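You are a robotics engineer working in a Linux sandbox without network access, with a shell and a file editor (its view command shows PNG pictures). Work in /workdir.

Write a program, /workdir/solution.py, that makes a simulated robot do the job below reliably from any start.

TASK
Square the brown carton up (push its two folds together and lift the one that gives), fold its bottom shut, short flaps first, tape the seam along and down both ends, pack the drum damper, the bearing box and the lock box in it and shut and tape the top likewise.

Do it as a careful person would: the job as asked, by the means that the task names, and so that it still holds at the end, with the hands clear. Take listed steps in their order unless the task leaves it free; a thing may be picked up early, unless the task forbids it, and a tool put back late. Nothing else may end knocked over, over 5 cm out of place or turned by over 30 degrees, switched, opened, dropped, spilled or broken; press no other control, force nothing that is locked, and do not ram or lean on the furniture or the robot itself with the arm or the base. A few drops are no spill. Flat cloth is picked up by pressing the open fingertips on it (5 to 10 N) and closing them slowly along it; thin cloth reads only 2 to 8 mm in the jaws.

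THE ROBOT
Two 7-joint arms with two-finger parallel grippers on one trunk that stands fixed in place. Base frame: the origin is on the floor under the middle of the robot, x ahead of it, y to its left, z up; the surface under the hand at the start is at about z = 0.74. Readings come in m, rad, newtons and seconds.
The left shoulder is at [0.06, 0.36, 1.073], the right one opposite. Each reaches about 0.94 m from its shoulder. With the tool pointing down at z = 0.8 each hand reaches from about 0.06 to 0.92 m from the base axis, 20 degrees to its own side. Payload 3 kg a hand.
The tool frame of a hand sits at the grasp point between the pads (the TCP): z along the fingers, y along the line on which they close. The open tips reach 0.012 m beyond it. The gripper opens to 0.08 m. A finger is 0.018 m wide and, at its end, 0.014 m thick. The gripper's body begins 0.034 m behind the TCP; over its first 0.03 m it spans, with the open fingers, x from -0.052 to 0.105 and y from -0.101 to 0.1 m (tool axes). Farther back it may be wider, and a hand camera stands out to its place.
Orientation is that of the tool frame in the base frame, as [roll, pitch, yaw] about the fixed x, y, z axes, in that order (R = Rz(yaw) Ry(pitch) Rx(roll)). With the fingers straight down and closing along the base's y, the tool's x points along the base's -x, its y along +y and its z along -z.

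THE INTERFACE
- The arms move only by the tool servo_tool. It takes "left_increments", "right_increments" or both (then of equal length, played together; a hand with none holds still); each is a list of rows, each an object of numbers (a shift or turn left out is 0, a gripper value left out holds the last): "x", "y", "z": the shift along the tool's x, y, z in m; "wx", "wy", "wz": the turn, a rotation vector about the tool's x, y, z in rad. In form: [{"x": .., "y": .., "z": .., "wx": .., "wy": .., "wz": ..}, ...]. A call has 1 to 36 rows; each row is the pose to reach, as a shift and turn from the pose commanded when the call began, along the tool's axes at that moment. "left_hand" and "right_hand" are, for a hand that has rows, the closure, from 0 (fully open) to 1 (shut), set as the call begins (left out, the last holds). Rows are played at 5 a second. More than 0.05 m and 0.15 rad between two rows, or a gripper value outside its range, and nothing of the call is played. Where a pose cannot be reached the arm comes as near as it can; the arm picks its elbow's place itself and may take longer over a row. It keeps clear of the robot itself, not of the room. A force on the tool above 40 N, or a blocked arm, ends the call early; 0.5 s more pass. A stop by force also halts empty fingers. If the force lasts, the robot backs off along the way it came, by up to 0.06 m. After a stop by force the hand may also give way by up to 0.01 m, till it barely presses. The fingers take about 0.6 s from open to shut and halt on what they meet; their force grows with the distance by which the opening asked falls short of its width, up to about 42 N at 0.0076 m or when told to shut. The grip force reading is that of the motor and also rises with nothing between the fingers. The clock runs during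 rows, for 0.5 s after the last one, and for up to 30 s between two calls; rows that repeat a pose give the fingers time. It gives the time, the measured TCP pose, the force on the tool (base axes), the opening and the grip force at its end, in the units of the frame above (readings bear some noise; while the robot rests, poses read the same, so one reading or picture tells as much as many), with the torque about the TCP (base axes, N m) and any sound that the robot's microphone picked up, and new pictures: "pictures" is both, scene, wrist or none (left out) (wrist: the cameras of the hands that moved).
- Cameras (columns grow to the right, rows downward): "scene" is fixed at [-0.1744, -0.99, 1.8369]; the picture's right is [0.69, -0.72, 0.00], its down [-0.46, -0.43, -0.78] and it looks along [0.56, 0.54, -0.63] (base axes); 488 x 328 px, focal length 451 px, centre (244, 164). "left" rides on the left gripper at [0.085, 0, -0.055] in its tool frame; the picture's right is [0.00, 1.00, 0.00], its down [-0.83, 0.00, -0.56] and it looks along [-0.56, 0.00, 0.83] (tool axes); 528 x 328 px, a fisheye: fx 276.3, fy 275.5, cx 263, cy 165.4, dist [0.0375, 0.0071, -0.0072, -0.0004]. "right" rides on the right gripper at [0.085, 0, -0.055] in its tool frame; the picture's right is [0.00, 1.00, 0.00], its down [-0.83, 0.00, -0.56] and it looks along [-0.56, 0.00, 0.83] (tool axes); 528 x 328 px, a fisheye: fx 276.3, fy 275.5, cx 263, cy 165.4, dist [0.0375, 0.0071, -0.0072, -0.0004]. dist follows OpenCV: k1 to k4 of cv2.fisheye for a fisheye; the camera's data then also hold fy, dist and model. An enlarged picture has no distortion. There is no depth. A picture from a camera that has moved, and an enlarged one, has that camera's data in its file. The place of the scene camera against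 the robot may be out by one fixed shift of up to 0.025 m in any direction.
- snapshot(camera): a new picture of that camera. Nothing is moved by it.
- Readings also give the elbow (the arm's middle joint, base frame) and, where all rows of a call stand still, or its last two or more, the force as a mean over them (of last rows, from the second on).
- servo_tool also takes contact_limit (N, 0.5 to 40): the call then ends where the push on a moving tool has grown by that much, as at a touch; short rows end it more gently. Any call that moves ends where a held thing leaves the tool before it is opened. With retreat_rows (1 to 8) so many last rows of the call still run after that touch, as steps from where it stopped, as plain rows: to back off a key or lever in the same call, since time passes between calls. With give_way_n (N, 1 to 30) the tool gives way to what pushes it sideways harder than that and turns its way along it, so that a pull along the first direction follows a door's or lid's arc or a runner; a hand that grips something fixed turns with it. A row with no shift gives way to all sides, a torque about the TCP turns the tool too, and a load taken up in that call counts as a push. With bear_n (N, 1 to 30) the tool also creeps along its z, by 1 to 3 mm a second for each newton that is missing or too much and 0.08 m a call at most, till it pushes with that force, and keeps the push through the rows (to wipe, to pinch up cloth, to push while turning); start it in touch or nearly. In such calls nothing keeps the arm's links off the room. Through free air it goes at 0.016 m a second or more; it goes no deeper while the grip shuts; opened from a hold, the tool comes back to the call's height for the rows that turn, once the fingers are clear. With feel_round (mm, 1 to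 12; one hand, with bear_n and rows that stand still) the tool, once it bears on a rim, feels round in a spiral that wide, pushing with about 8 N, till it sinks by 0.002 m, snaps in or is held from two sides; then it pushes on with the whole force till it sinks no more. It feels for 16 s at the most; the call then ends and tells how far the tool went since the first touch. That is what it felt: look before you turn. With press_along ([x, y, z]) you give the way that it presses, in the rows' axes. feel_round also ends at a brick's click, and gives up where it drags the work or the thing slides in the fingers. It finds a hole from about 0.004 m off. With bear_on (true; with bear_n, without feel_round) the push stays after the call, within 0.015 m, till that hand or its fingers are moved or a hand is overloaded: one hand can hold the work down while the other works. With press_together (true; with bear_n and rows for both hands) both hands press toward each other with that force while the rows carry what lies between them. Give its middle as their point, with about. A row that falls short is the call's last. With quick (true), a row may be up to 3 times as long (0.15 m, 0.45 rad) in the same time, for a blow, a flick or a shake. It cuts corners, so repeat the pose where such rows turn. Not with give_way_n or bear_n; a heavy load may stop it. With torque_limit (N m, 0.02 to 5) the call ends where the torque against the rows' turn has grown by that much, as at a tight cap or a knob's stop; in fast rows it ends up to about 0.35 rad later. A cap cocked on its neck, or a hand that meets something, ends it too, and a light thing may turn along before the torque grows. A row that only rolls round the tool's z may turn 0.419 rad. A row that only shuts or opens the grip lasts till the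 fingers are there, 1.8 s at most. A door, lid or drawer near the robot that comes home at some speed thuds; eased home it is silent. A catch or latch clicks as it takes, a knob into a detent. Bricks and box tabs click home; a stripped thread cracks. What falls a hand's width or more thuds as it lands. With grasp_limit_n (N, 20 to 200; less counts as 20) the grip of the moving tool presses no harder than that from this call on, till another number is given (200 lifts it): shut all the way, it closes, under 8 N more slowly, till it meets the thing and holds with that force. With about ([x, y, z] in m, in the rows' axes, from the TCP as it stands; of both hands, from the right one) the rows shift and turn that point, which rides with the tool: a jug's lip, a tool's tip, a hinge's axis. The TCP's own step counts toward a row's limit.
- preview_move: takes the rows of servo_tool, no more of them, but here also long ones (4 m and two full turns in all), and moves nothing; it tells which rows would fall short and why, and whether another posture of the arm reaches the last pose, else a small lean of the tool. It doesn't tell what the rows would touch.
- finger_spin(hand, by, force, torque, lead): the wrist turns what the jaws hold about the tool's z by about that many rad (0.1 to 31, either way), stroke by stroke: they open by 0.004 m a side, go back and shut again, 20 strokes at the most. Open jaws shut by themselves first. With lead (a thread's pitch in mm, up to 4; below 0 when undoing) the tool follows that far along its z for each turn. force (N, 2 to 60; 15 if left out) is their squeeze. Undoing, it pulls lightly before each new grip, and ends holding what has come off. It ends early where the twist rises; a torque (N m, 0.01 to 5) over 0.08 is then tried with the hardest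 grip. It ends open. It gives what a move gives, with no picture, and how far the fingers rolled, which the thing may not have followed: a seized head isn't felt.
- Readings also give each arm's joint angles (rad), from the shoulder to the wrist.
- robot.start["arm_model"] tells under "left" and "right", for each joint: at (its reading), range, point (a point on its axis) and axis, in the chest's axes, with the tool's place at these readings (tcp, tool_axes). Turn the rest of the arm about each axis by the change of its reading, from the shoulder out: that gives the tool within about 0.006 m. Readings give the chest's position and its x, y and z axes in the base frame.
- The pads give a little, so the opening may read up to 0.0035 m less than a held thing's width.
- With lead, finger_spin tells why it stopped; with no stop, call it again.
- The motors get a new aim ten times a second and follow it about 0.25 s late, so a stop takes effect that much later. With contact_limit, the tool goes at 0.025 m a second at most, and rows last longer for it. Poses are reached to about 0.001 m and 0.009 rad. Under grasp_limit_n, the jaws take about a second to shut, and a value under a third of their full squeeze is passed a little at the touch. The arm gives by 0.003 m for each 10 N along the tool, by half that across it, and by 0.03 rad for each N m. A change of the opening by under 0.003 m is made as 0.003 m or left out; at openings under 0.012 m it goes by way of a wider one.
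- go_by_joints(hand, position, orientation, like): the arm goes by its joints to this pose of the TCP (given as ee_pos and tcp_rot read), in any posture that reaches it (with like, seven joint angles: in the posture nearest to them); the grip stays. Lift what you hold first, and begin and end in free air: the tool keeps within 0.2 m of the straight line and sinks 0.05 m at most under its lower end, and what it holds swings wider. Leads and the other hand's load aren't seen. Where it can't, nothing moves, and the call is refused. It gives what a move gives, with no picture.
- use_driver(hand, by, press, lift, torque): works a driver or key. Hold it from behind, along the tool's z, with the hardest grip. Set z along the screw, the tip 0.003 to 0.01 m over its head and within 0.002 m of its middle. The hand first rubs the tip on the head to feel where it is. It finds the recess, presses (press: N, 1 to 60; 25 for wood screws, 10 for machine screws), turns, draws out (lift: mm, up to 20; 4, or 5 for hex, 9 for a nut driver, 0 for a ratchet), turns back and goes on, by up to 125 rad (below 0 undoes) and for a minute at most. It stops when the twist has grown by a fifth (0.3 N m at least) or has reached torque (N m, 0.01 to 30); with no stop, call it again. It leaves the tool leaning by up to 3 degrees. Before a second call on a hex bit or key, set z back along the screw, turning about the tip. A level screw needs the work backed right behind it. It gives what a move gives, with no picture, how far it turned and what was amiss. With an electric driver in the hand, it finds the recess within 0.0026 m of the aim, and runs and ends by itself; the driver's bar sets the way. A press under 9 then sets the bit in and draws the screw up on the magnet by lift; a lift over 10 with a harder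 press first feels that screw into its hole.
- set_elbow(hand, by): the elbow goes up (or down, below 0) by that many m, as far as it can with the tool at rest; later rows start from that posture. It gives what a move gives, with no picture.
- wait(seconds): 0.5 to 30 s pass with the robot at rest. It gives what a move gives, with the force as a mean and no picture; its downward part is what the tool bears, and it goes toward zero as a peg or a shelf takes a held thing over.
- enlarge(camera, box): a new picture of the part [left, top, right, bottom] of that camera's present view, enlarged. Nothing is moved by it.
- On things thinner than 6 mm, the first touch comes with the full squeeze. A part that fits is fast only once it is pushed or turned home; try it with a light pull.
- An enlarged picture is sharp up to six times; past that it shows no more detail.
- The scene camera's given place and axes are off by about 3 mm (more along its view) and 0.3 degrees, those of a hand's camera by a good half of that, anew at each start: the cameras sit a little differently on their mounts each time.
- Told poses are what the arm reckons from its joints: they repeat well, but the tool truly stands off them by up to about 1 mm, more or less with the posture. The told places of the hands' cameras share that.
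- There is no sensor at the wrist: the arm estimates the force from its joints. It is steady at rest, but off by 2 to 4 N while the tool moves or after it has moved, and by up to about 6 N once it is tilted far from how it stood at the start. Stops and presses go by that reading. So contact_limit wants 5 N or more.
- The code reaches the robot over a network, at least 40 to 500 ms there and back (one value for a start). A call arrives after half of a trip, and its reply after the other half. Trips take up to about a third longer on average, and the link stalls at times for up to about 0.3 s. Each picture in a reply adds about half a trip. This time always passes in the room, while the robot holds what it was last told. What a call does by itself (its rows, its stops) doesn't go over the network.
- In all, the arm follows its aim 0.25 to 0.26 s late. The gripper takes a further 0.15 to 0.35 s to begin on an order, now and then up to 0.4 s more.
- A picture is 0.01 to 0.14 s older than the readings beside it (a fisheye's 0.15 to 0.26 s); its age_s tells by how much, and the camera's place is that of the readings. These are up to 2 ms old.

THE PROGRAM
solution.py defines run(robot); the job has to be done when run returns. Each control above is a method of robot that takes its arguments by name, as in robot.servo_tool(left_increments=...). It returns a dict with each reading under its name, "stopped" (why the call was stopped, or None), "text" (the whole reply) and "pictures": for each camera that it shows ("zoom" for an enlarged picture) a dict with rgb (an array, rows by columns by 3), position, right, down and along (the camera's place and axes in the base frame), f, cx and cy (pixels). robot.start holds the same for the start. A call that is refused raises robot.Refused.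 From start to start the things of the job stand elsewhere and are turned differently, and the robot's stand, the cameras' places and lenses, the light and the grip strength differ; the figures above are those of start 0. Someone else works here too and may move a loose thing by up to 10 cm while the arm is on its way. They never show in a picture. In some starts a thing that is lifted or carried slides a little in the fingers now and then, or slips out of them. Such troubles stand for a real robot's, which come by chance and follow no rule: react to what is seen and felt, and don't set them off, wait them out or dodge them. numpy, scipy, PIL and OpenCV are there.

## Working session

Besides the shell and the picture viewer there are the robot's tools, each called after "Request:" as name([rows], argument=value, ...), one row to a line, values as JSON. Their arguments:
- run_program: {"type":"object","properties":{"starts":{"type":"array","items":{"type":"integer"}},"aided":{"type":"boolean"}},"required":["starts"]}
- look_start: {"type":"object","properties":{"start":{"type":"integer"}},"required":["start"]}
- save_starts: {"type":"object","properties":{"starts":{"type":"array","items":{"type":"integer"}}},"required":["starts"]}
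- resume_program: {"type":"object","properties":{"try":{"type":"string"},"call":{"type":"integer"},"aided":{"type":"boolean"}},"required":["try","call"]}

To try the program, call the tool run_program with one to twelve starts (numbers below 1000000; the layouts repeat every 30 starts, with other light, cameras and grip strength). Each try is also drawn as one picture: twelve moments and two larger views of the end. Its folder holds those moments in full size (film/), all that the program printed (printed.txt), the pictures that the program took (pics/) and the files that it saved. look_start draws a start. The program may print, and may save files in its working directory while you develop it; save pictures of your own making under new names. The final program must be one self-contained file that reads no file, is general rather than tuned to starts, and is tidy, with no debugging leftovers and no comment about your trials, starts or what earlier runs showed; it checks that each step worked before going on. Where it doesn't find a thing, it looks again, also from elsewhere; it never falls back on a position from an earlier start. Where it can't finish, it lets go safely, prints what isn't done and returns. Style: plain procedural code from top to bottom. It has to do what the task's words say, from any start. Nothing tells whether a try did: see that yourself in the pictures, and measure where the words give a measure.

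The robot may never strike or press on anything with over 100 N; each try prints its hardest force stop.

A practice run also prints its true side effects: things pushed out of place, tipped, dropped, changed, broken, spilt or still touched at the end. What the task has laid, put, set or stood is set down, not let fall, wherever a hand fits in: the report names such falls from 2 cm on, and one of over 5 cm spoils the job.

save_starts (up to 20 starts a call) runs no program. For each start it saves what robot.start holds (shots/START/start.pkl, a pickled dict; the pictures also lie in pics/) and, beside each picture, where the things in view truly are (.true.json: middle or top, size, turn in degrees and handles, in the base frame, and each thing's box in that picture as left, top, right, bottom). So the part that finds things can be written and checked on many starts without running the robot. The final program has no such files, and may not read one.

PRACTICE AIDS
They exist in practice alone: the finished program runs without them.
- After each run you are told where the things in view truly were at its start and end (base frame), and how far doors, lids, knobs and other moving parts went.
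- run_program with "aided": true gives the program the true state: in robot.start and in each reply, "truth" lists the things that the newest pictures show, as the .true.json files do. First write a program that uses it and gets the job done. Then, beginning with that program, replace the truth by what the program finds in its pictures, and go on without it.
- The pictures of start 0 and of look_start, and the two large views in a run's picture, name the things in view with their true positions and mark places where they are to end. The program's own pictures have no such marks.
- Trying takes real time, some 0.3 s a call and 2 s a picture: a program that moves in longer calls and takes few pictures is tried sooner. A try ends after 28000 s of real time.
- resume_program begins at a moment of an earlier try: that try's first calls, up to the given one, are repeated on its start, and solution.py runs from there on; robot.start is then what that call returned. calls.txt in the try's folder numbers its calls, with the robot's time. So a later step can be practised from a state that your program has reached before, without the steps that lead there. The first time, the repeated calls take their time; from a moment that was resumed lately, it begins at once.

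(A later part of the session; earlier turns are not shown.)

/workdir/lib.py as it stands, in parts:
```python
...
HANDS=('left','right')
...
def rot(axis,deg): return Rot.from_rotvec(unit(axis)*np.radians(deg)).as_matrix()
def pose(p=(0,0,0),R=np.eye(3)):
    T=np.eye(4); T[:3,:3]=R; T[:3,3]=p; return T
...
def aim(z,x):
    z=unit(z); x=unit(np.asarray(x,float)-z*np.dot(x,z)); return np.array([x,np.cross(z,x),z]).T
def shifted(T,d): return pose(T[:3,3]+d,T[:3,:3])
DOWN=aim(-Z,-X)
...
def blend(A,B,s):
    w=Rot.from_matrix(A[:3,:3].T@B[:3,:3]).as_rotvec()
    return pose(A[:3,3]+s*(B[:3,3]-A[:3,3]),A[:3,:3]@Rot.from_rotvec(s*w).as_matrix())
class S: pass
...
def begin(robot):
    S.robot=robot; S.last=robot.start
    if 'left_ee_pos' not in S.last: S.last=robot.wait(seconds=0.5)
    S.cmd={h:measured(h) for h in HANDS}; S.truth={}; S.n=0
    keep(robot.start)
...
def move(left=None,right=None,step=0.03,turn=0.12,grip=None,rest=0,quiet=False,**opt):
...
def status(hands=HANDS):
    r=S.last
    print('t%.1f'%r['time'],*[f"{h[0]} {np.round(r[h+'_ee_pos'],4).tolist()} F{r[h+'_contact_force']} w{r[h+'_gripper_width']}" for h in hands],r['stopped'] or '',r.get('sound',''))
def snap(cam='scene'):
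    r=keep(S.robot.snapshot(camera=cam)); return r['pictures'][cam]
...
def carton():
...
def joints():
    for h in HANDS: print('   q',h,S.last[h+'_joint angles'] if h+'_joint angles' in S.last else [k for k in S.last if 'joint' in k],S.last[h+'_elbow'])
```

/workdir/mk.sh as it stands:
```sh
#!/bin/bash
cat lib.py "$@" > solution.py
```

View /workdir/runs/016_start3/film.png

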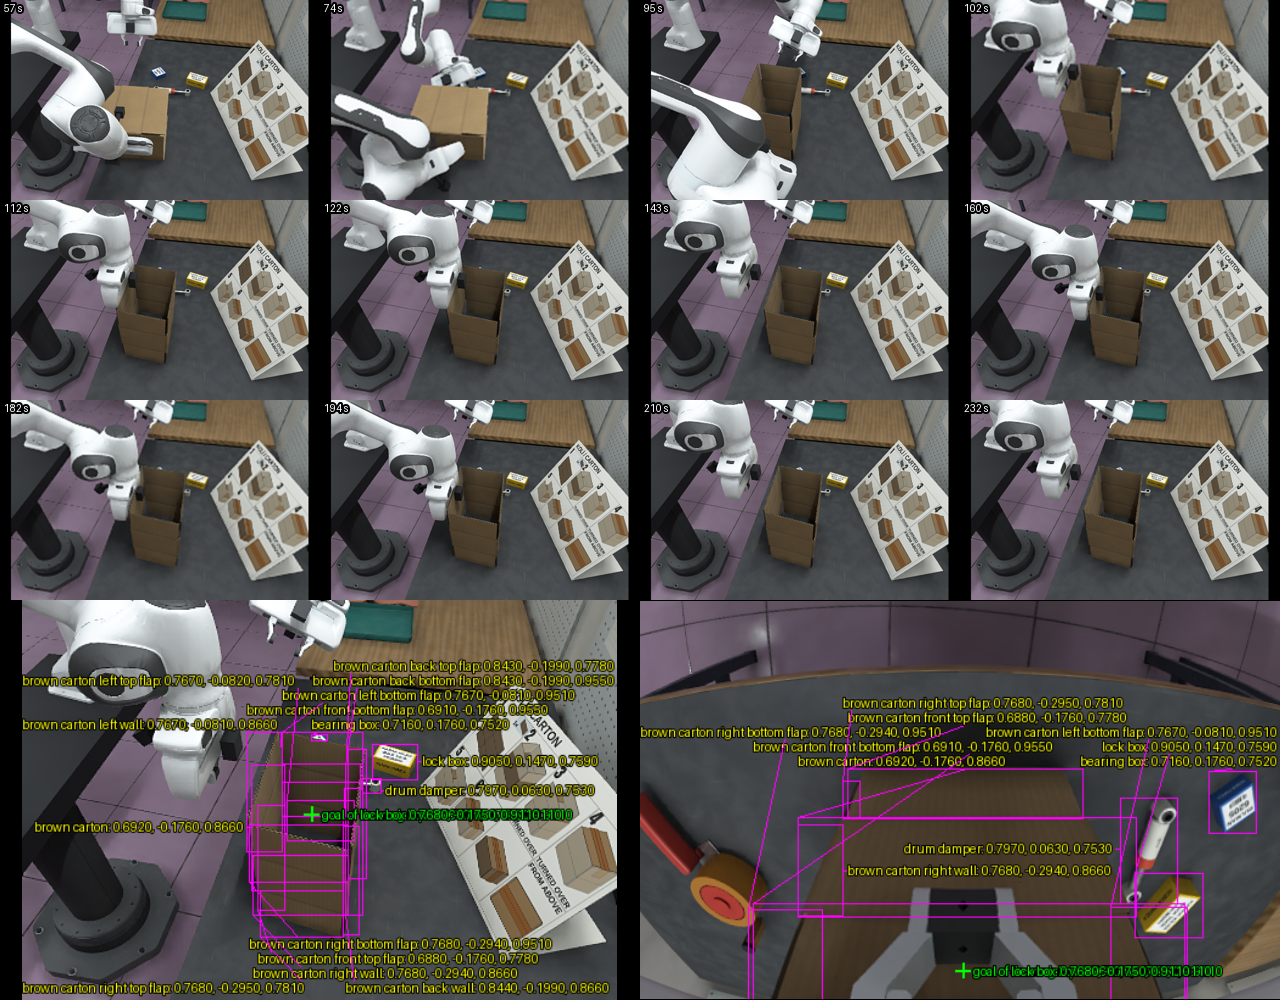

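```bash
cd /workdir
cat > e6.py <<'EOF'
def run(robot):
    begin(robot); snap(); C=carton()
    F=pose([*C[:2,3],0.74+0.173],rot(Z,np.degrees(np.arctan2(-C[0,0],C[1,0]))))
    def tip(s,phi,r=0.045,tau=40,x=0.02):
        a=np.radians(phi); o=s*Y; t=np.radians(tau)
        R=aim(-o*np.sin(t)-Z*np.cos(t),-X); n=o*np.cos(a)+Z*np.sin(a); d=-o*np.sin(a)+Z*np.cos(a)
        return F@pose(o*0.105+X*x+d*r+n*(0.0035+0.012*abs(n@R[:,1])),R)@pose([0,0,-0.012])
    def both(angs,**k): return dict(left=[tip(1,a,**k) for a in angs],right=[tip(-1,a,**k) for a in angs])
    move(left=[shifted(tip(1,0),[0,0.1,0.05]),shifted(tip(1,0),[0,0.015,0])],right=[shifted(tip(-1,0),[0,-0.1,0.05]),shifted(tip(-1,0),[0,-0.015,0])],grip={'right':1,'left':1},rest=2); joints()
    for phi in (10,20,40,60,90):
        move(**both([phi-10,phi-5,phi]),step=0.006,rest=3,pictures='scene'); carton()
    move(**both([70,50,30,10,0,-10]),rest=3,pictures='scene'); carton()
    move(**both([0,20,40,60,80,90]),rest=3,pictures='scene'); carton()
    robot.wait(seconds=15)
    move(**both([70,50,30,10,0,-10]),rest=3,pictures='scene'); carton()
    move(**both([0,20,40,60,80,90,100,110],r=0.04),rest=3,pictures='scene'); carton()
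    move(**both([90,70,50,30,10,0,-10]),rest=3,pictures='scene'); carton()
    move(**both([0,20,40,60,80,90,100,110,120,125],r=0.035),rest=3,pictures='scene'); carton()
    move(**both([90,70,50,30,10,0,-10]),rest=3,pictures='scene'); carton()
    robot.wait(seconds=20); snap(); carton()
EOF
./mk.sh e6.py
```

```text
(no output)
```

Request:
resume_program(try="015_start3", call=41, aided=true)

```text
start 3: the program ran to its end; ended at 172 s after 17 calls; force stops 0; side effects: none; picture: runs/017_start3/film.png
truly, at the start (base frame, m): brown carton middle [0.672, -0.145, 0.742], turned -85.0 degrees; drum damper middle [0.797, 0.063, 0.753], turned 2.0 degrees; brown carton inside top [0.627, -0.149, 0.818], turned -85.0 degrees; bearing box middle [0.716, 0.176, 0.752], turned -51.0 degrees; lock box middle [0.905, 0.147, 0.759], turned -16.0 degrees; brown carton back bottom flap middle [0.597, -0.302, 0.751], turned to 0.0 degrees (shut 90.0, open 0.0); brown carton right bottom flap middle [0.604, -0.332, 0.744], turned to -0.0 degrees (shut 90.0, open 0.0); brown carton front bottom flap middle [0.583, -0.153, 0.742], turned to 0.0 degrees (shut 90.0, open 0.0); brown carton back wall middle [0.686, -0.294, 0.751], turned to 178.0 degrees (shut 90.0, open 0.0); brown carton left bottom flap middle [0.584, -0.123, 0.748], turned to 0.0 degrees (shut 90.0, open 0.0); brown carton right wall middle [0.689, -0.324, 0.744], turned to 2.0 degrees (shut 90.0, open 0.0); brown carton left wall middle [0.669, -0.115, 0.748], turned to 2.0 degrees (shut 90.0, open 0.0); brown carton back top flap middle [0.774, -0.285, 0.751], turned to 0.0 degrees (shut 90.0, open 0.0); brown carton right top flap middle [0.773, -0.316, 0.744], turned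 to -0.0 degrees (shut 90.0, open 0.0); brown carton left top flap middle [0.754, -0.107, 0.748], turned to 0.0 degrees (shut 90.0, open 0.0); brown carton front top flap middle [0.76, -0.136, 0.742], turned to 0.0 degrees (shut 90.0, open 0.0)
truly, at the end (base frame, m): brown carton middle [0.614, -0.178, 0.866], turned -89.0 degrees; drum damper middle [0.797, 0.063, 0.753], turned 2.0 degrees; bearing box middle [0.716, 0.176, 0.752], turned -51.0 degrees; lock box middle [0.905, 0.147, 0.759], turned -16.0 degrees; brown carton right bottom flap middle [0.693, -0.253, 0.929], turned to 65.1 degrees (shut 90.0, open 0.0); brown carton left bottom flap middle [0.689, -0.107, 0.931], turned to 61.6 degrees (shut 90.0, open 0.0); brown carton right wall middle [0.692, -0.287, 0.866], turned to 87.5 degrees (shut 90.0, open 0.0); brown carton left wall middle [0.69, -0.074, 0.866], turned to 87.5 degrees (shut 90.0, open 0.0); brown carton back bottom flap middle [0.768, -0.183, 0.955], turned to -1.5 degrees (shut 90.0, open 0.0); brown carton front bottom flap middle [0.613, -0.178, 0.955], turned to -1.4 degrees (shut 90.0, open 0.0); brown carton back wall middle [0.767, -0.183, 0.866], turned to 92.5 degrees (shut 90.0, open 0.0); brown carton right top flap middle [0.691, -0.287, 0.782], turned to -0.0 degrees (shut 90.0, open 0.0); brown carton left top flap middle [0.69, -0.074, 0.782], turned to -0.0 degrees (shut 90.0, open 0.0); brown carton back top flap middle [0.767, -0.183, 0.778], turned to 0.2 degrees (shut 90.0, open 0.0); brown carton front top flap middle [0.614, -0.178, 0.778], turned to 1.0 degrees (shut 90.0, open 0.0); red tape gun middle [0.836, -0.54, 0.769], turned 24.0 degrees
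truly, parts that move: brown carton back bottom flap turns from 90 (shut) to 0 (open) degrees: 0 at the start, -1.6 to 0 on the way, -1.5 at the end; brown carton right bottom flap turns from 90 (shut) to 0 (open) degrees: -0 at the start, -0 to 120.9 on the way, 65.1 at the end; brown carton front bottom flap turns from 90 (shut) to 0 (open) degrees: 0 at the start, -5.5 to 0.2 on the way, -1.4 at the end; brown carton back wall turns from 90 (shut) to 0 (open) degrees: 178 at the start, 91.8 to 178 on the way, 92.5 at the end; brown carton left bottom flap turns from 90 (shut) to 0 (open) degrees: 0 at the start, 0 to 114.1 on the way, 61.6 at the end; brown carton right wall turns from 90 (shut) to 0 (open) degrees: 2 at the start, 2 to 88.2 on the way, 87.5 at the end; brown carton left wall turns from 90 (shut) to 0 (open) degrees: 2 at the start, 2 to 88.2 on the way, 87.5 at the end; brown carton back top flap turns from 90 (shut) to 0 (open) degrees: 0 at the start, -0.2 to 0.5 on the way, 0.2 at the end
025 bw=93 lb=21 lw=87 rb=16 rw=87
t107.1 l [0.7157, -0.0903, 0.961] F[2.2, 5.6, -2.9] w0.0 r [0.7162, -0.2708, 0.9605] F[3.3, -6.9, 2.9] w0.0  
   C [0.699, -0.177, 0.8689] x [-0.001, 1.0, 0.0] z [0.032, 0.0, -0.999] err 0.0021 bw=92 lb=42 lw=88 rb=38 rw=88
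t109.6 l [0.7162, -0.1009, 0.9517] F[1.4, 6.5, 0.0] w0.0 r [0.7158, -0.2594, 0.9507] F[1.7, -6.5, 3.7] w0.0  
   C [0.6965, -0.1745, 0.8663] x [-0.007, 1.0, 0.0] z [-0.0, 0.0, -1.0] err 0.0010 bw=92 lb=58 lw=88 rb=49 rw=88
t112.3 l [0.7168, -0.1091, 0.9389] F[2.5, 5.6, 3.8] w0.0 r [0.7162, -0.2518, 0.9366] F[3.3, -7.2, 7.3] w0.0  
   C [0.6961, -0.1745, 0.8663] x [-0.011, 1.0, 0.0] z [-0.0, -0.0, -1.0] err 0.0017 bw=92 fb=-6 lb=81 lw=88 rb=82 rw=88
t115.3 l [0.7142, -0.0462, 0.9649] F[2.4, -3.2, -3.9] w0.0 r [0.7156, -0.3142, 0.9638] F[2.0, 0.6, 2.7] w0.0  
   C [0.6946, -0.1745, 0.8663] x [-0.014, 1.0, 0.0] z [-0.0, -0.0, -1.0] err 0.0019 bw=92 fb=-1 ft=1 lb=42 lw=88 rb=43 rw=88
t118.1 l [0.7165, -0.1098, 0.9377] F[1.1, 6.2, 3.8] w0.0 r [0.7163, -0.2515, 0.9358] F[3.5, -7.3, 9.6] w0.0  
   C [0.6955, -0.178, 0.8663] x [-0.011, 1.0, -0.0] z [0.0, -0.0, -1.0] err 0.0018 bw=92 fb=-5 lb=82 lw=88 rb=85 rw=88
t137.0 l [0.7146, -0.0466, 0.9653] F[0.5, -2.2, -3.0] w0.0 r [0.7151, -0.314, 0.9637] F[1.4, 1.0, 1.4] w0.0  
   C [0.6942, -0.1775, 0.8663] x [-0.009, 1.0, 0.0] z [0.0, 0.0, -1.0] err 0.0022 bw=92 fb=-1 ft=1 lb=48 lw=88 rb=50 rw=88
t140.3 l [0.7165, -0.107, 0.9264] F[2.7, 4.8, 3.5] w0.0 r [0.7162, -0.2523, 0.9247] F[2.0, -4.2, 9.2] w0.0  
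   C [0.695, -0.178, 0.8663] x [-0.008, 1.0, -0.0] z [0.0, -0.0, -1.0] err 0.0016 bb=-1 bw=92 fb=-5 ft=1 lb=101 lw=88 rb=106 rw=88
t143.3 l [0.7145, -0.0467, 0.9648] F[1.9, -2.0, -1.6] w0.0 r [0.7157, -0.3138, 0.9641] F[2.1, -0.5, 1.0] w0.0  
   C [0.6924, -0.178, 0.8663] x [-0.006, 1.0, -0.0] z [-0.001, -0.0, -1.0] err 0.0024 bb=-1 bw=93 fb=-1 ft=1 lb=54 lw=87 rb=57 rw=87
t147.0 l [0.7161, -0.1036, 0.9199] F[3.2, 2.5, 5.5] w0.0 r [0.7162, -0.2554, 0.917] F[2.0, -3.3, 8.7] w0.0  
   C [0.6935, -0.179, 0.8663] x [-0.0, 1.0, 0.0] z [-0.0, 0.0, -1.0] err 0.0020 bb=-2 bw=92 fb=-2 ft=1 lb=114 lw=88 rb=121 rw=88
t150.1 l [0.7139, -0.0463, 0.9651] F[2.4, -1.5, -2.7] w0.0 r [0.7156, -0.3135, 0.9634] F[1.9, -0.8, 0.5] w0.0  
   C [0.6906, -0.1805, 0.8663] x [0.007, 1.0, 0.0] z [0.0, 0.0, -1.0] err 0.0022 bb=-2 bw=92 fb=-1 ft=1 lb=62 lw=88 rb=65 rw=88
   C [0.6906, -0.1805, 0.8663] x [0.007, 1.0, 0.0] z [0.0, 0.0, -1.0] err 0.0022 bb=-2 bw=92 fb=-1 ft=1 lb=62 lw=88 rb=65 rw=88
```

```bash
cd /workdir; head -9 runs/017_start3/printed.txt
```

```text
   C [0.695, -0.18, 0.8663] x [-0.005, 1.0, 0.0] z [0.0, 0.0, -1.0] err 0.0034 bw=94 lw=86 rw=86
t99.8 l [0.7147, -0.0398, 0.9678] F[4.1, -1.2, -4.5] w0.0 r [0.7152, -0.3205, 0.9668] F[2.7, -0.9, 1.9] w0.0  
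   q left [-0.176, 0.86, 0.834, 1.524, 0.084, 0.67, 0.3] [0.3418, 0.348, 1.237]
   q right [-0.204, 0.496, 0.12, 1.712, 0.712, 1.134, -0.482] [0.2799, -0.3959, 1.312]
t102.3 l [0.7149, -0.063, 0.9683] F[3.8, 2.7, -4.4] w0.0 r [0.7156, -0.2969, 0.9683] F[3.1, -5.0, 0.5] w0.0  
   C [0.6965, -0.1797, 0.8678] x [-0.006, 1.0, -0.005] z [0.011, -0.005, -1.0] err 0.0035 bw=94 lb=10 lw=86 rb=9 rw=86
t104.6 l [0.715, -0.072, 0.9679] F[3.7, 4.5, -3.9] w0.0 r [0.7157, -0.2892, 0.9682] F[3.2, -7.1, 0.0] w0.0  
   C [0.697, -0.178, 0.8691] x [-0.007, 1.0, 0.0] z [0.014, 0.0, -1.0] err 0.0025 bw=93 lb=21 lw=87 rb=16 rw=87
t107.1 l [0.7157, -0.0903, 0.961] F[2.2, 5.6, -2.9] w0.0 r [0.7162, -0.2708, 0.9605] F[3.3, -6.9, 2.9] w0.0  
```

View /workdir/runs/017_start3/film.png

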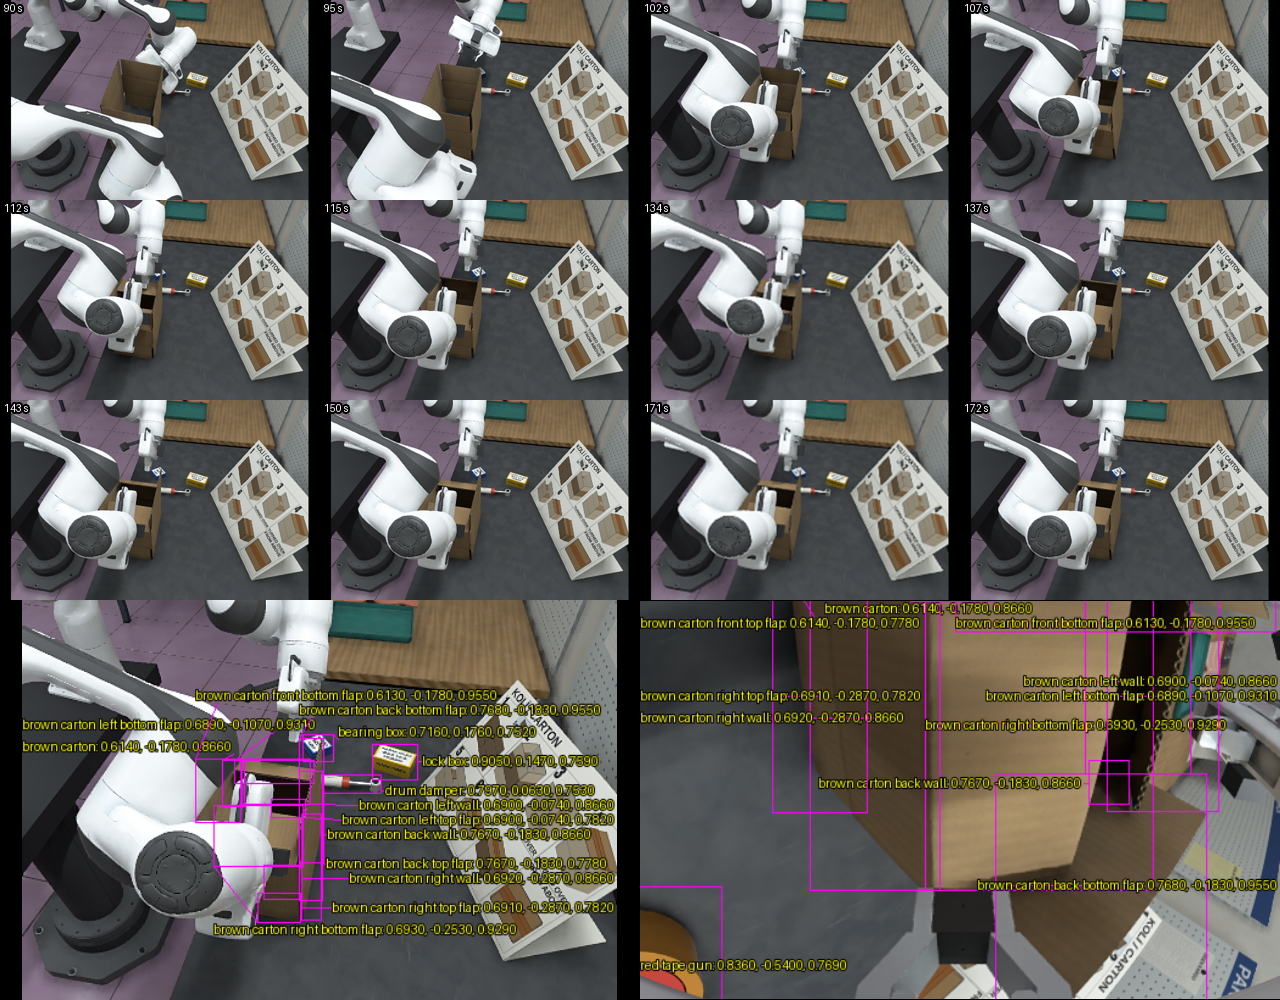

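```bash
cd /workdir; cat > e6.py <<'EOF'
def run(robot):
    begin(robot); snap(); C=carton()
    F=pose([*C[:2,3],0.74+0.173],rot(Z,np.degrees(np.arctan2(-C[0,0],C[1,0]))))
    def tip(s,phi,r=0.04,tau=35,x=0.02):
        a=np.radians(phi); o=s*Y; t=np.radians(tau)
        R=aim(-o*np.sin(t)-Z*np.cos(t),-X); n=o*np.cos(a)+Z*np.sin(a); d=-o*np.sin(a)+Z*np.cos(a)
        return F@pose(o*0.105+X*x+d*r+n*(0.0035+0.012*abs(n@R[:,1])),R)@pose([0,0,-0.012])
    def both(angs,**k): return dict(left=[tip(1,a,**k) for a in angs],right=[tip(-1,a,**k) for a in angs])
    for hold,top in ((0,125),(0,125),(30,125),(90,125),(0,140),(30,140)):
        move(**both([40,60,80,90,100,110,120,top]),rest=2,pictures='scene'); carton()
        for i in range(hold//30): robot.wait(seconds=30)
        move(**both([90,70,50,40]),rest=1,pictures='scene',quiet=True); print('hold',hold,end=''); carton()
    move(**both([60,75,90],r=0.06),rest=4,pictures='scene'); carton()
    move(**both([60,40],r=0.06),rest=4)
EOF
./mk.sh e6.py
```

```text
(no output)
```

Request:
resume_program(try="017_start3", call=58, aided=true)

```text
start 3: the program ran to its end; ended at 363 s after 20 calls; force stops 2, the hardest at 55 N; side effects: wj carton left bottom is still touched; wj carton back bottom is still touched; wj carton front bottom is still touched; picture: runs/018_start3/film.png
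truly, at the start (base frame, m): brown carton middle [0.672, -0.145, 0.742], turned -85.0 degrees; drum damper middle [0.797, 0.063, 0.753], turned 2.0 degrees; brown carton inside top [0.627, -0.149, 0.818], turned -85.0 degrees; bearing box middle [0.716, 0.176, 0.752], turned -51.0 degrees; lock box middle [0.905, 0.147, 0.759], turned -16.0 degrees; brown carton back bottom flap middle [0.597, -0.302, 0.751], turned to 0.0 degrees (shut 90.0, open 0.0); brown carton right bottom flap middle [0.604, -0.332, 0.744], turned to -0.0 degrees (shut 90.0, open 0.0); brown carton front bottom flap middle [0.583, -0.153, 0.742], turned to 0.0 degrees (shut 90.0, open 0.0); brown carton back wall middle [0.686, -0.294, 0.751], turned to 178.0 degrees (shut 90.0, open 0.0); brown carton left bottom flap middle [0.584, -0.123, 0.748], turned to 0.0 degrees (shut 90.0, open 0.0); brown carton right wall middle [0.689, -0.324, 0.744], turned to 2.0 degrees (shut 90.0, open 0.0); brown carton left wall middle [0.669, -0.115, 0.748], turned to 2.0 degrees (shut 90.0, open 0.0); brown carton back top flap middle [0.774, -0.285, 0.751], turned to 0.0 degrees (shut 90.0, open 0.0); brown carton right top flap middle [0.773, -0.316, 0.744], turned to -0.0 degrees (shut 90.0, open 0.0); brown carton left top flap middle [0.754, -0.107, 0.748], turned to 0.0 degrees (shut 90.0, open 0.0); brown carton front top flap middle [0.76, -0.136, 0.742], turned to 0.0 degrees (shut 90.0, open 0.0)
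truly, at the end (base frame, m): brown carton middle [0.613, -0.123, 0.887], turned -85.0 degrees; drum damper middle [0.797, 0.063, 0.753], turned 2.0 degrees; brown carton inside top [0.69, -0.127, 0.931], turned -85.0 degrees; bearing box middle [0.716, 0.176, 0.752], turned -51.0 degrees; lock box middle [0.905, 0.147, 0.759], turned -16.0 degrees; brown carton left bottom flap middle [0.683, -0.065, 0.955], turned to 80.3 degrees (shut 90.0, open 0.0); brown carton back bottom flap middle [0.77, -0.137, 0.973], turned to -4.3 degrees (shut 90.0, open 0.0); brown carton right bottom flap middle [0.698, -0.198, 0.921], turned to 82.7 degrees (shut 90.0, open 0.0); brown carton back wall middle [0.766, -0.116, 0.887], turned to 92.5 degrees (shut 90.0, open 0.0); brown carton front bottom flap middle [0.611, -0.144, 0.973], turned to -5.1 degrees (shut 90.0, open 0.0); brown carton left wall middle [0.681, -0.016, 0.912], turned to 87.5 degrees (shut 90.0, open 0.0); brown carton right wall middle [0.699, -0.223, 0.862], turned to 87.5 degrees (shut 90.0, open 0.0); brown carton back top flap middle [0.765, -0.095, 0.801], turned to 1.2 degrees (shut 90.0, open 0.0); brown carton left top flap middle [0.68, 0.004, 0.83], turned to -0.0 degrees (shut 90.0, open 0.0); brown carton front top flap middle [0.611, -0.102, 0.801], turned to -1.2 degrees (shut 90.0, open 0.0); brown carton right top flap middle [0.697, -0.203, 0.779], turned to -0.0 degrees (shut 90.0, open 0.0)
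truly, parts that move: brown carton back bottom flap turns from 90 (shut) to 0 (open) degrees: 0 at the start, -4.4 to 0 on the way, -4.3 at the end; brown carton right bottom flap turns from 90 (shut) to 0 (open) degrees: -0 at the start, -0 to 138.5 on the way, 82.7 at the end; brown carton front bottom flap turns from 90 (shut) to 0 (open) degrees: 0 at the start, -8.8 to 0.2 on the way, -5.1 at the end; brown carton back wall turns from 90 (shut) to 0 (open) degrees: 178 at the start, 91.8 to 178 on the way, 92.5 at the end; brown carton left bottom flap turns from 90 (shut) to 0 (open) degrees: 0 at the start, 0 to 117.1 on the way, 80.3 at the end; brown carton right wall turns from 90 (shut) to 0 (open) degrees: 2 at the start, 2 to 88.2 on the way, 87.5 at the end; brown carton left wall turns from 90 (shut) to 0 (open) degrees: 2 at the start, 2 to 88.2 on the way, 87.5 at the end; brown carton back top flap turns from 90 (shut) to 0 (open) degrees: 0 at the start, -0.5 to 3 on the way, 1.2 at the end
.008, 1.0, 0.0] z [0.001, 0.0, -1.0] err 0.0021 bb=-3 bw=93 fb=-8 ft=1 lb=117 lw=87 rb=122 rw=87
hold 0   C [0.688, -0.168, 0.8663] x [0.003, 1.0, -0.0] z [0.0, -0.0, -1.0] err 0.0018 bb=-1 bw=92 fb=-1 ft=1 lb=67 lw=88 rb=70 rw=88
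t186.0 l [0.7121, -0.1096, 0.9158] F[2.8, 0.5, 5.5] w0.0 r [0.7106, -0.2521, 0.9156] F[2.9, -2.0, 8.5] w0.0  
   C [0.689, -0.1735, 0.8663] x [-0.006, 1.0, 0.0] z [-0.0, 0.0, -1.0] err 0.0019 bb=-4 bw=92 fb=-8 ft=1 lb=113 lw=88 rb=127 rw=88
hold 30   C [0.6888, -0.1388, 0.8815] x [0.015, 0.989, 0.146] z [0.026, 0.145, -0.989] err 0.0024 bb=-3 bw=93 fb=-6 ft=1 lb=89 lw=87 rb=76 rw=87
t222.1 l [0.7122, -0.1096, 0.9162] F[-0.3, 0.6, 3.5] w0.0 r [0.7108, -0.2513, 0.9162] F[3.6, -0.7, 8.9] w0.0  
   C [0.6915, -0.1665, 0.8663] x [-0.03, 1.0, 0.0] z [0.0, 0.0, -1.0] err 0.0018 bb=-4 bw=92 fb=-9 lb=110 lw=88 rb=135 rw=88
hold 90   C [0.69, -0.1297, 0.8838] x [-0.005, 0.984, 0.178] z [0.021, 0.178, -0.984] err 0.0025 bb=-4 bw=93 fb=-7 ft=1 lb=92 lw=87 rb=82 rw=87
t320.0 l [0.713, -0.108, 0.9137] F[0.3, -2.3, -0.2] w0.0 r [0.7136, -0.2462, 0.9268] F[2.4, 4.9, 9.6] w0.008 stopped in row 10 (right hand): the force on the tool passed its limit at 40 N (the readings are from after the stop); the commanded pose is now the measured one 
   C [0.6951, -0.1565, 0.8667] x [-0.061, 0.998, 0.002] z [-0.0, 0.002, -1.0] err 0.0023 bb=-4 bt=2 bw=93 fb=-9 ft=-1 lb=109 lw=87 rb=138 rw=87
hold 0   C [0.6922, -0.1328, 0.8796] x [-0.044, 0.99, 0.137] z [0.005, 0.137, -0.99] err 0.0025 bb=-4 bt=1 bw=93 fb=-6 ft=1 lb=85 lw=87 rb=83 rw=87
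t324.9 l [0.7141, -0.1079, 0.9209] F[1.5, 0.9, -2.9] w0.0 r [0.7142, -0.2562, 0.9321] F[1.6, -1.7, 6.3] w0.0 stopped in row 9 (right hand): the force on the tool passed its limit at 55 N (the readings are from after the stop); the commanded pose is now the measured one 
   C [0.6976, -0.1548, 0.8682] x [-0.085, 0.996, 0.017] z [-0.001, 0.017, -1.0] err 0.0026 bb=-4 bt=1 bw=93 fb=-8 ft=-1 lb=105 lw=87 rb=85 rw=87
hold 30   C [0.6915, -0.1197, 0.883] x [-0.073, 0.98, 0.186] z [-0.009, 0.186, -0.982] err 0.0023 bb=-4 bt=1 bw=92 fb=-6 ft=-1 lb=90 lw=88 rb=83 rw=88
t360.5 l [0.7169, -0.1187, 0.9476] F[4.0, 17.5, 17.7] w0.0 r [0.7092, -0.2354, 0.9421] F[-1.9, -5.3, 23.0] w0.0  
   C [0.6962, -0.1485, 0.8793] x [-0.055, 0.988, 0.145] z [-0.002, 0.145, -0.989] err 0.0024 bb=-4 bt=3 bw=93 fb=-6 ft=-3 lb=92 lw=87 rb=83 rw=87
t362.7 l [0.7105, -0.1033, 0.9722] F[1.8, -0.5, -4.4] w0.0 r [0.7094, -0.2591, 0.9709] F[1.7, 0.4, -1.2] w0.0
```

```bash
cd /workdir
cat > e7.py <<'EOF'
def run(robot):
    begin(robot); snap(); C=carton()
    F=pose([*C[:2,3],0.74+0.1765],rot(Z,np.degrees(np.arctan2(-C[0,0],C[1,0]))))
    P=pose([0.0775,0,0.064],rot(Z,90)@DOWN)
    move(left=shifted(S.cmd['left'],[-0.05,0.2,0.05]),right=[shifted(S.cmd['right'],[0,-0.05,0.08]),shifted(F@P,[0,0,0.06]),F@P],grip={'right':0.5},rest=1,quiet=True)
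    move(grip={'right':1},rest=4)
    G=pose([0.68,-0.12,F[2,3]],rot(Z,-90))
    move(right=[shifted(blend(F,G,s),[0,0,0.003])@P for s in np.linspace(0,1,10)]+[G@P],turn=0.1,rest=1)
    move(grip={'right':0.4},rest=3,quiet=True)
    move(right=[shifted(G@P,[0,0,0.05]),shifted(G@P,[0,-0.1,0.08])],pictures='scene'); C=carton()
    F=pose([*C[:2,3],0.74+0.1765],rot(Z,np.degrees(np.arctan2(C[1,0],C[0,0]))))
    def tip(s,phi,r=0.055,lean=50):
        a=np.radians(phi); o=s*Y; t=np.radians(lean)
        R=aim(-o*np.cos(t)-Z*np.sin(t),o*np.sin(t)-Z*np.cos(t)); n=o*np.cos(a)+Z*np.sin(a); d=-o*np.sin(a)+Z*np.cos(a)
        return F@pose(o*0.075+d*r+n*(0.0035+0.008*abs(n@R[:,0])),R)@pose([0,0,-0.012])
    def both(angs,**k): return dict(left=[tip(1,a,**k) for a in angs],right=[tip(-1,a,**k) for a in angs])
    move(left=[shifted(tip(1,0),[0,0.08,0.05]),shifted(tip(1,0),[0,0.015,0])],right=[shifted(tip(-1,0),[0,-0.08,0.05]),shifted(tip(-1,0),[0,-0.015,0])],grip={'right':0.4,'left':0.4},rest=2); joints()
    for phi in (5,10,15,20,30,45,65,85,90):
        if not move(**both([phi-5,phi]),step=0.006,rest=3,pictures='scene'): carton(); break
        carton()
EOF
./mk.sh e7.py
```

```text
(no output)
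```

Request:
resume_program(try="017_start3", call=58, aided=true)

```text
start 3: the program ran to its end; ended at 206 s after 12 calls; force stops 1, the hardest at 44 N; side effects: wj carton back bottom is still touched; wj carton front bottom is still touched; picture: runs/019_start3/film.png
truly, at the start (base frame, m): brown carton middle [0.672, -0.145, 0.742], turned -85.0 degrees; drum damper middle [0.797, 0.063, 0.753], turned 2.0 degrees; brown carton inside top [0.627, -0.149, 0.818], turned -85.0 degrees; bearing box middle [0.716, 0.176, 0.752], turned -51.0 degrees; lock box middle [0.905, 0.147, 0.759], turned -16.0 degrees; brown carton back bottom flap middle [0.597, -0.302, 0.751], turned to 0.0 degrees (shut 90.0, open 0.0); brown carton right bottom flap middle [0.604, -0.332, 0.744], turned to -0.0 degrees (shut 90.0, open 0.0); brown carton front bottom flap middle [0.583, -0.153, 0.742], turned to 0.0 degrees (shut 90.0, open 0.0); brown carton back wall middle [0.686, -0.294, 0.751], turned to 178.0 degrees (shut 90.0, open 0.0); brown carton left bottom flap middle [0.584, -0.123, 0.748], turned to 0.0 degrees (shut 90.0, open 0.0); brown carton right wall middle [0.689, -0.324, 0.744], turned to 2.0 degrees (shut 90.0, open 0.0); brown carton left wall middle [0.669, -0.115, 0.748], turned to 2.0 degrees (shut 90.0, open 0.0); brown carton back top flap middle [0.774, -0.285, 0.751], turned to 0.0 degrees (shut 90.0, open 0.0); brown carton right top flap middle [0.773, -0.316, 0.744], turned to -0.0 degrees (shut 90.0, open 0.0); brown carton left top flap middle [0.754, -0.107, 0.748], turned to 0.0 degrees (shut 90.0, open 0.0); brown carton front top flap middle [0.76, -0.136, 0.742], turned to 0.0 degrees (shut 90.0, open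 0.0)
truly, at the end (base frame, m): brown carton middle [0.694, -0.048, 0.866], turned 178.0 degrees; drum damper middle [0.797, 0.063, 0.753], turned 2.0 degrees; brown carton inside top [0.691, -0.125, 0.911], turned 178.0 degrees; bearing box middle [0.716, 0.176, 0.752], turned -51.0 degrees; lock box middle [0.905, 0.147, 0.759], turned -16.0 degrees; brown carton front bottom flap middle [0.694, -0.052, 0.955], turned to 5.4 degrees (shut 90.0, open 0.0); brown carton back bottom flap middle [0.688, -0.198, 0.955], turned to 5.6 degrees (shut 90.0, open 0.0); brown carton back wall middle [0.688, -0.202, 0.866], turned to 90.1 degrees (shut 90.0, open 0.0); brown carton right bottom flap middle [0.619, -0.123, 0.929], turned to 65.0 degrees (shut 90.0, open 0.0); brown carton left bottom flap middle [0.764, -0.128, 0.931], turned to 61.7 degrees (shut 90.0, open 0.0); brown carton right wall middle [0.584, -0.121, 0.866], turned to 89.9 degrees (shut 90.0, open 0.0); brown carton left wall middle [0.798, -0.129, 0.866], turned to 89.9 degrees (shut 90.0, open 0.0); brown carton front top flap middle [0.694, -0.049, 0.778], turned to 0.3 degrees (shut 90.0, open 0.0); brown carton back top flap middle [0.688, -0.201, 0.778], turned to 0.9 degrees (shut 90.0, open 0.0); brown carton right top flap middle [0.584, -0.121, 0.782], turned to -0.0 degrees (shut 90.0, open 0.0); brown carton left top flap middle [0.798, -0.129, 0.782], turned to -0.0 degrees (shut 90.0, open 0.0)
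truly, parts that move: brown carton back bottom flap turns from 90 (shut) to 0 (open) degrees: 0 at the start, -1.5 to 6 on the way, 5.6 at the end; brown carton right bottom flap turns from 90 (shut) to 0 (open) degrees: -0 at the start, -0 to 65.1 on the way, 65 at the end; brown carton front bottom flap turns from 90 (shut) to 0 (open) degrees: 0 at the start, -1.4 to 5.7 on the way, 5.4 at the end; brown carton back wall turns from 90 (shut) to 0 (open) degrees: 178 at the start, 90.1 to 178 on the way, 90.1 at the end; brown carton left bottom flap turns from 90 (shut) to 0 (open) degrees: 0 at the start, 0 to 61.9 on the way, 61.7 at the end; brown carton right wall turns from 90 (shut) to 0 (open) degrees: 2 at the start, 2 to 89.9 on the way, 89.9 at the end; brown carton left wall turns from 90 (shut) to 0 (open) degrees: 2 at the start, 2 to 89.9 on the way, 89.9 at the end; brown carton back top flap turns from 90 (shut) to 0 (open) degrees: 0 at the start, 0 to 0.9 on the way, 0.9 at the end
   C [0.6906, -0.1805, 0.8663] x [0.007, 1.0, 0.0] z [0.0, 0.0, -1.0] err 0.0022 bb=-2 bw=92 fb=-1 ft=1 lb=62 lw=88 rb=65 rw=88
t180.9 r [0.7687, -0.1818, 0.9804] F[1.7, -0.6, -0.2] w0.0034  
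t186.0 r [0.6796, -0.1976, 0.9806] F[0.5, 1.0, 0.7] w0.0032  
t190.4 r [0.6797, -0.297, 1.0612] F[2.2, 2.3, -0.1] w0.0477  
   C [0.684, -0.1217, 0.8663] x [1.0, -0.024, -0.0] z [-0.0, -0.0, -1.0] err 0.0022 bw=93 fb=-1 ft=1 lb=62 lw=87 rb=65 rw=87
t195.3 l [0.6862, -0.0146, 0.9797] F[1.6, -1.8, -4.1] w0.048 r [0.6815, -0.2293, 0.9806] F[3.5, -1.6, 1.0] w0.0477  
   q left [-0.45, 0.958, 1.129, 1.682, -0.279, 0.67, -1.077] [0.343, 0.4139, 1.2262]
   q right [-0.08, 0.365, 0.147, 1.892, 0.796, 0.997, -1.977] [0.2489, -0.3629, 1.3389]
t197.6 l [0.6871, -0.0341, 0.981] F[-0.3, 2.1, -4.3] w0.048 r [0.682, -0.2098, 0.9819] F[2.1, -4.4, -0.2] w0.0477  
   C [0.686, -0.1225, 0.8666] x [1.0, -0.031, -0.0] z [0.0, 0.003, -1.0] err 0.0008 bb=5 bw=91 fb=4 ft=1 lb=62 lw=89 rb=65 rw=89
t199.7 l [0.6881, -0.0353, 0.9805] F[-0.3, 9.1, -3.5] w0.0482 r [0.6832, -0.2086, 0.9823] F[3.1, -10.8, -0.3] w0.0477  
   C [0.6871, -0.1231, 0.8667] x [0.999, -0.032, -0.001] z [-0.001, -0.004, -1.0] err 0.0008 bb=6 bw=90 fb=5 ft=1 lb=62 lw=90 rb=65 rw=90
t201.8 l [0.6894, -0.0369, 0.9803] F[0.1, 18.3, -3.4] w0.0483 r [0.6842, -0.2097, 0.982] F[2.1, -20.0, 0.3] w0.0477  
   C [0.6885, -0.1239, 0.8663] x [0.999, -0.033, -0.0] z [0.0, 0.001, -1.0] err 0.0007 bb=6 bw=90 fb=6 ft=1 lb=62 lw=90 rb=65 rw=90
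t203.9 l [0.6909, -0.0374, 0.9803] F[-0.7, 27.6, -2.2] w0.0483 r [0.6853, -0.2098, 0.9822] F[2.4, -29.5, 2.1] w0.0477  
   C [0.6895, -0.124, 0.8663] x [0.999, -0.036, -0.0] z [0.0, 0.0, -1.0] err 0.0007 bb=6 bw=90 fb=6 ft=1 lb=62 lw=90 rb=65 rw=90
t205.5 l [0.6928, -0.0381, 0.9805] F[-0.2, 3.1, -3.4] w0.048 r [0.6869, -0.2119, 0.9822] F[2.6, -4.4, 3.1] w0.0477 stopped in row 3 (right hand): the force on the tool passed its limit at 44 N (the readings are from after the stop); the commanded pose is now the measured one 
   C [0.6912, -0.1253, 0.8663] x [0.999, -0.037, -0.0] z [-0.0, -0.0, -1.0] err 0.0007 bb=6 bt=1 bw=90 fb=5 lb=62 lw=90 rb=65 rw=90
```

```bash
cd /workdir
tail -14 runs/019_start3/calls.txt
cat > e8.py <<'EOF'
def run(robot):
    begin(robot); snap(); C=carton()
    F=pose([*C[:2,3],0.74+0.1765],rot(Z,np.degrees(np.arctan2(C[1,0],C[0,0]))))
    def tip(s,phi,r=0.055,lean=50,x=0):
        a=np.radians(phi); o=s*Y; t=np.radians(lean)
        R=aim(-o*np.cos(t)-Z*np.sin(t),o*np.sin(t)-Z*np.cos(t)); n=o*np.cos(a)+Z*np.sin(a); d=-o*np.sin(a)+Z*np.cos(a)
        return F@pose(X*x+o*0.075+d*r+n*(0.0035+0.008*abs(n@R[:,0])),R)@pose([0,0,-0.012])
    def hold(h,tau=17):
        R=rot(X,-tau)@rot(Z,90)@DOWN
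        return F@pose([0,-0.045,h],R)@pose([0.008,0,-0.012])
    move(right=[hold(0.12),hold(0.05)],grip={'right':0},rest=1,pictures='scene'); carton()
    for h in (0.02,0.005,-0.003):
        move(right=hold(h),step=0.008,rest=2,pictures='scene'); carton()
    move(left=[shifted(tip(1,0,0.068,30),[0,0.08,0.05]),shifted(tip(1,0,0.068,30),[0,0.012,0])],grip={'left':0.2},rest=2); joints()
    for phi in (10,20,30,42):
        move(left=[tip(1,a,0.066-a*0.0004,30) for a in (phi-10,phi-5,phi)],step=0.006,rest=2,pictures='scene'); status(); carton()
    move(right=[hold(0.10),shifted(hold(0.12),[0,-0.08,0])],step=0.02,rest=1,pictures='scene'); status(); carton()
    move(right=[shifted(tip(-1,0,0.068,30),[0,-0.06,0.04]),shifted(tip(-1,0,0.068,30),[0,-0.012,0])],grip={'right':0.2},rest=1)
    move(right=[tip(-1,a,0.066-a*0.0004,30) for a in range(0,43,6)],step=0.006,rest=2,pictures='scene'); status(); carton()
    def both(angs): return {h:[tip(s,a,0.05,30+(a-42)*0.45) for a in angs] for h,s in zip(HANDS,(1,-1))}
    for angs in ((50,60,70,80),(85,90),(95,)):
        move(**both(angs),step=0.006,rest=2,pictures='scene'); carton()
    robot.wait(seconds=5)
    move(**both((80,60,45,30)),rest=1,pictures='scene'); carton()
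    move(left=shifted(S.cmd['left'],[0,0.1,0.08]),right=shifted(S.cmd['right'],[0,-0.1,0.08]),pictures='scene'); carton()
EOF
./mk.sh e8.py
```

```text
57 171.2 s wait
58 171.6 s snapshot
59 172.3 s snapshot
60 178.4 s servo_tool
61 180.9 s servo_tool
62 186.0 s servo_tool
63 188.3 s servo_tool
64 190.4 s servo_tool
65 195.3 s servo_tool
66 197.6 s servo_tool
67 199.7 s servo_tool
68 201.8 s servo_tool
69 203.9 s servo_tool
70 205.5 s servo_tool
```

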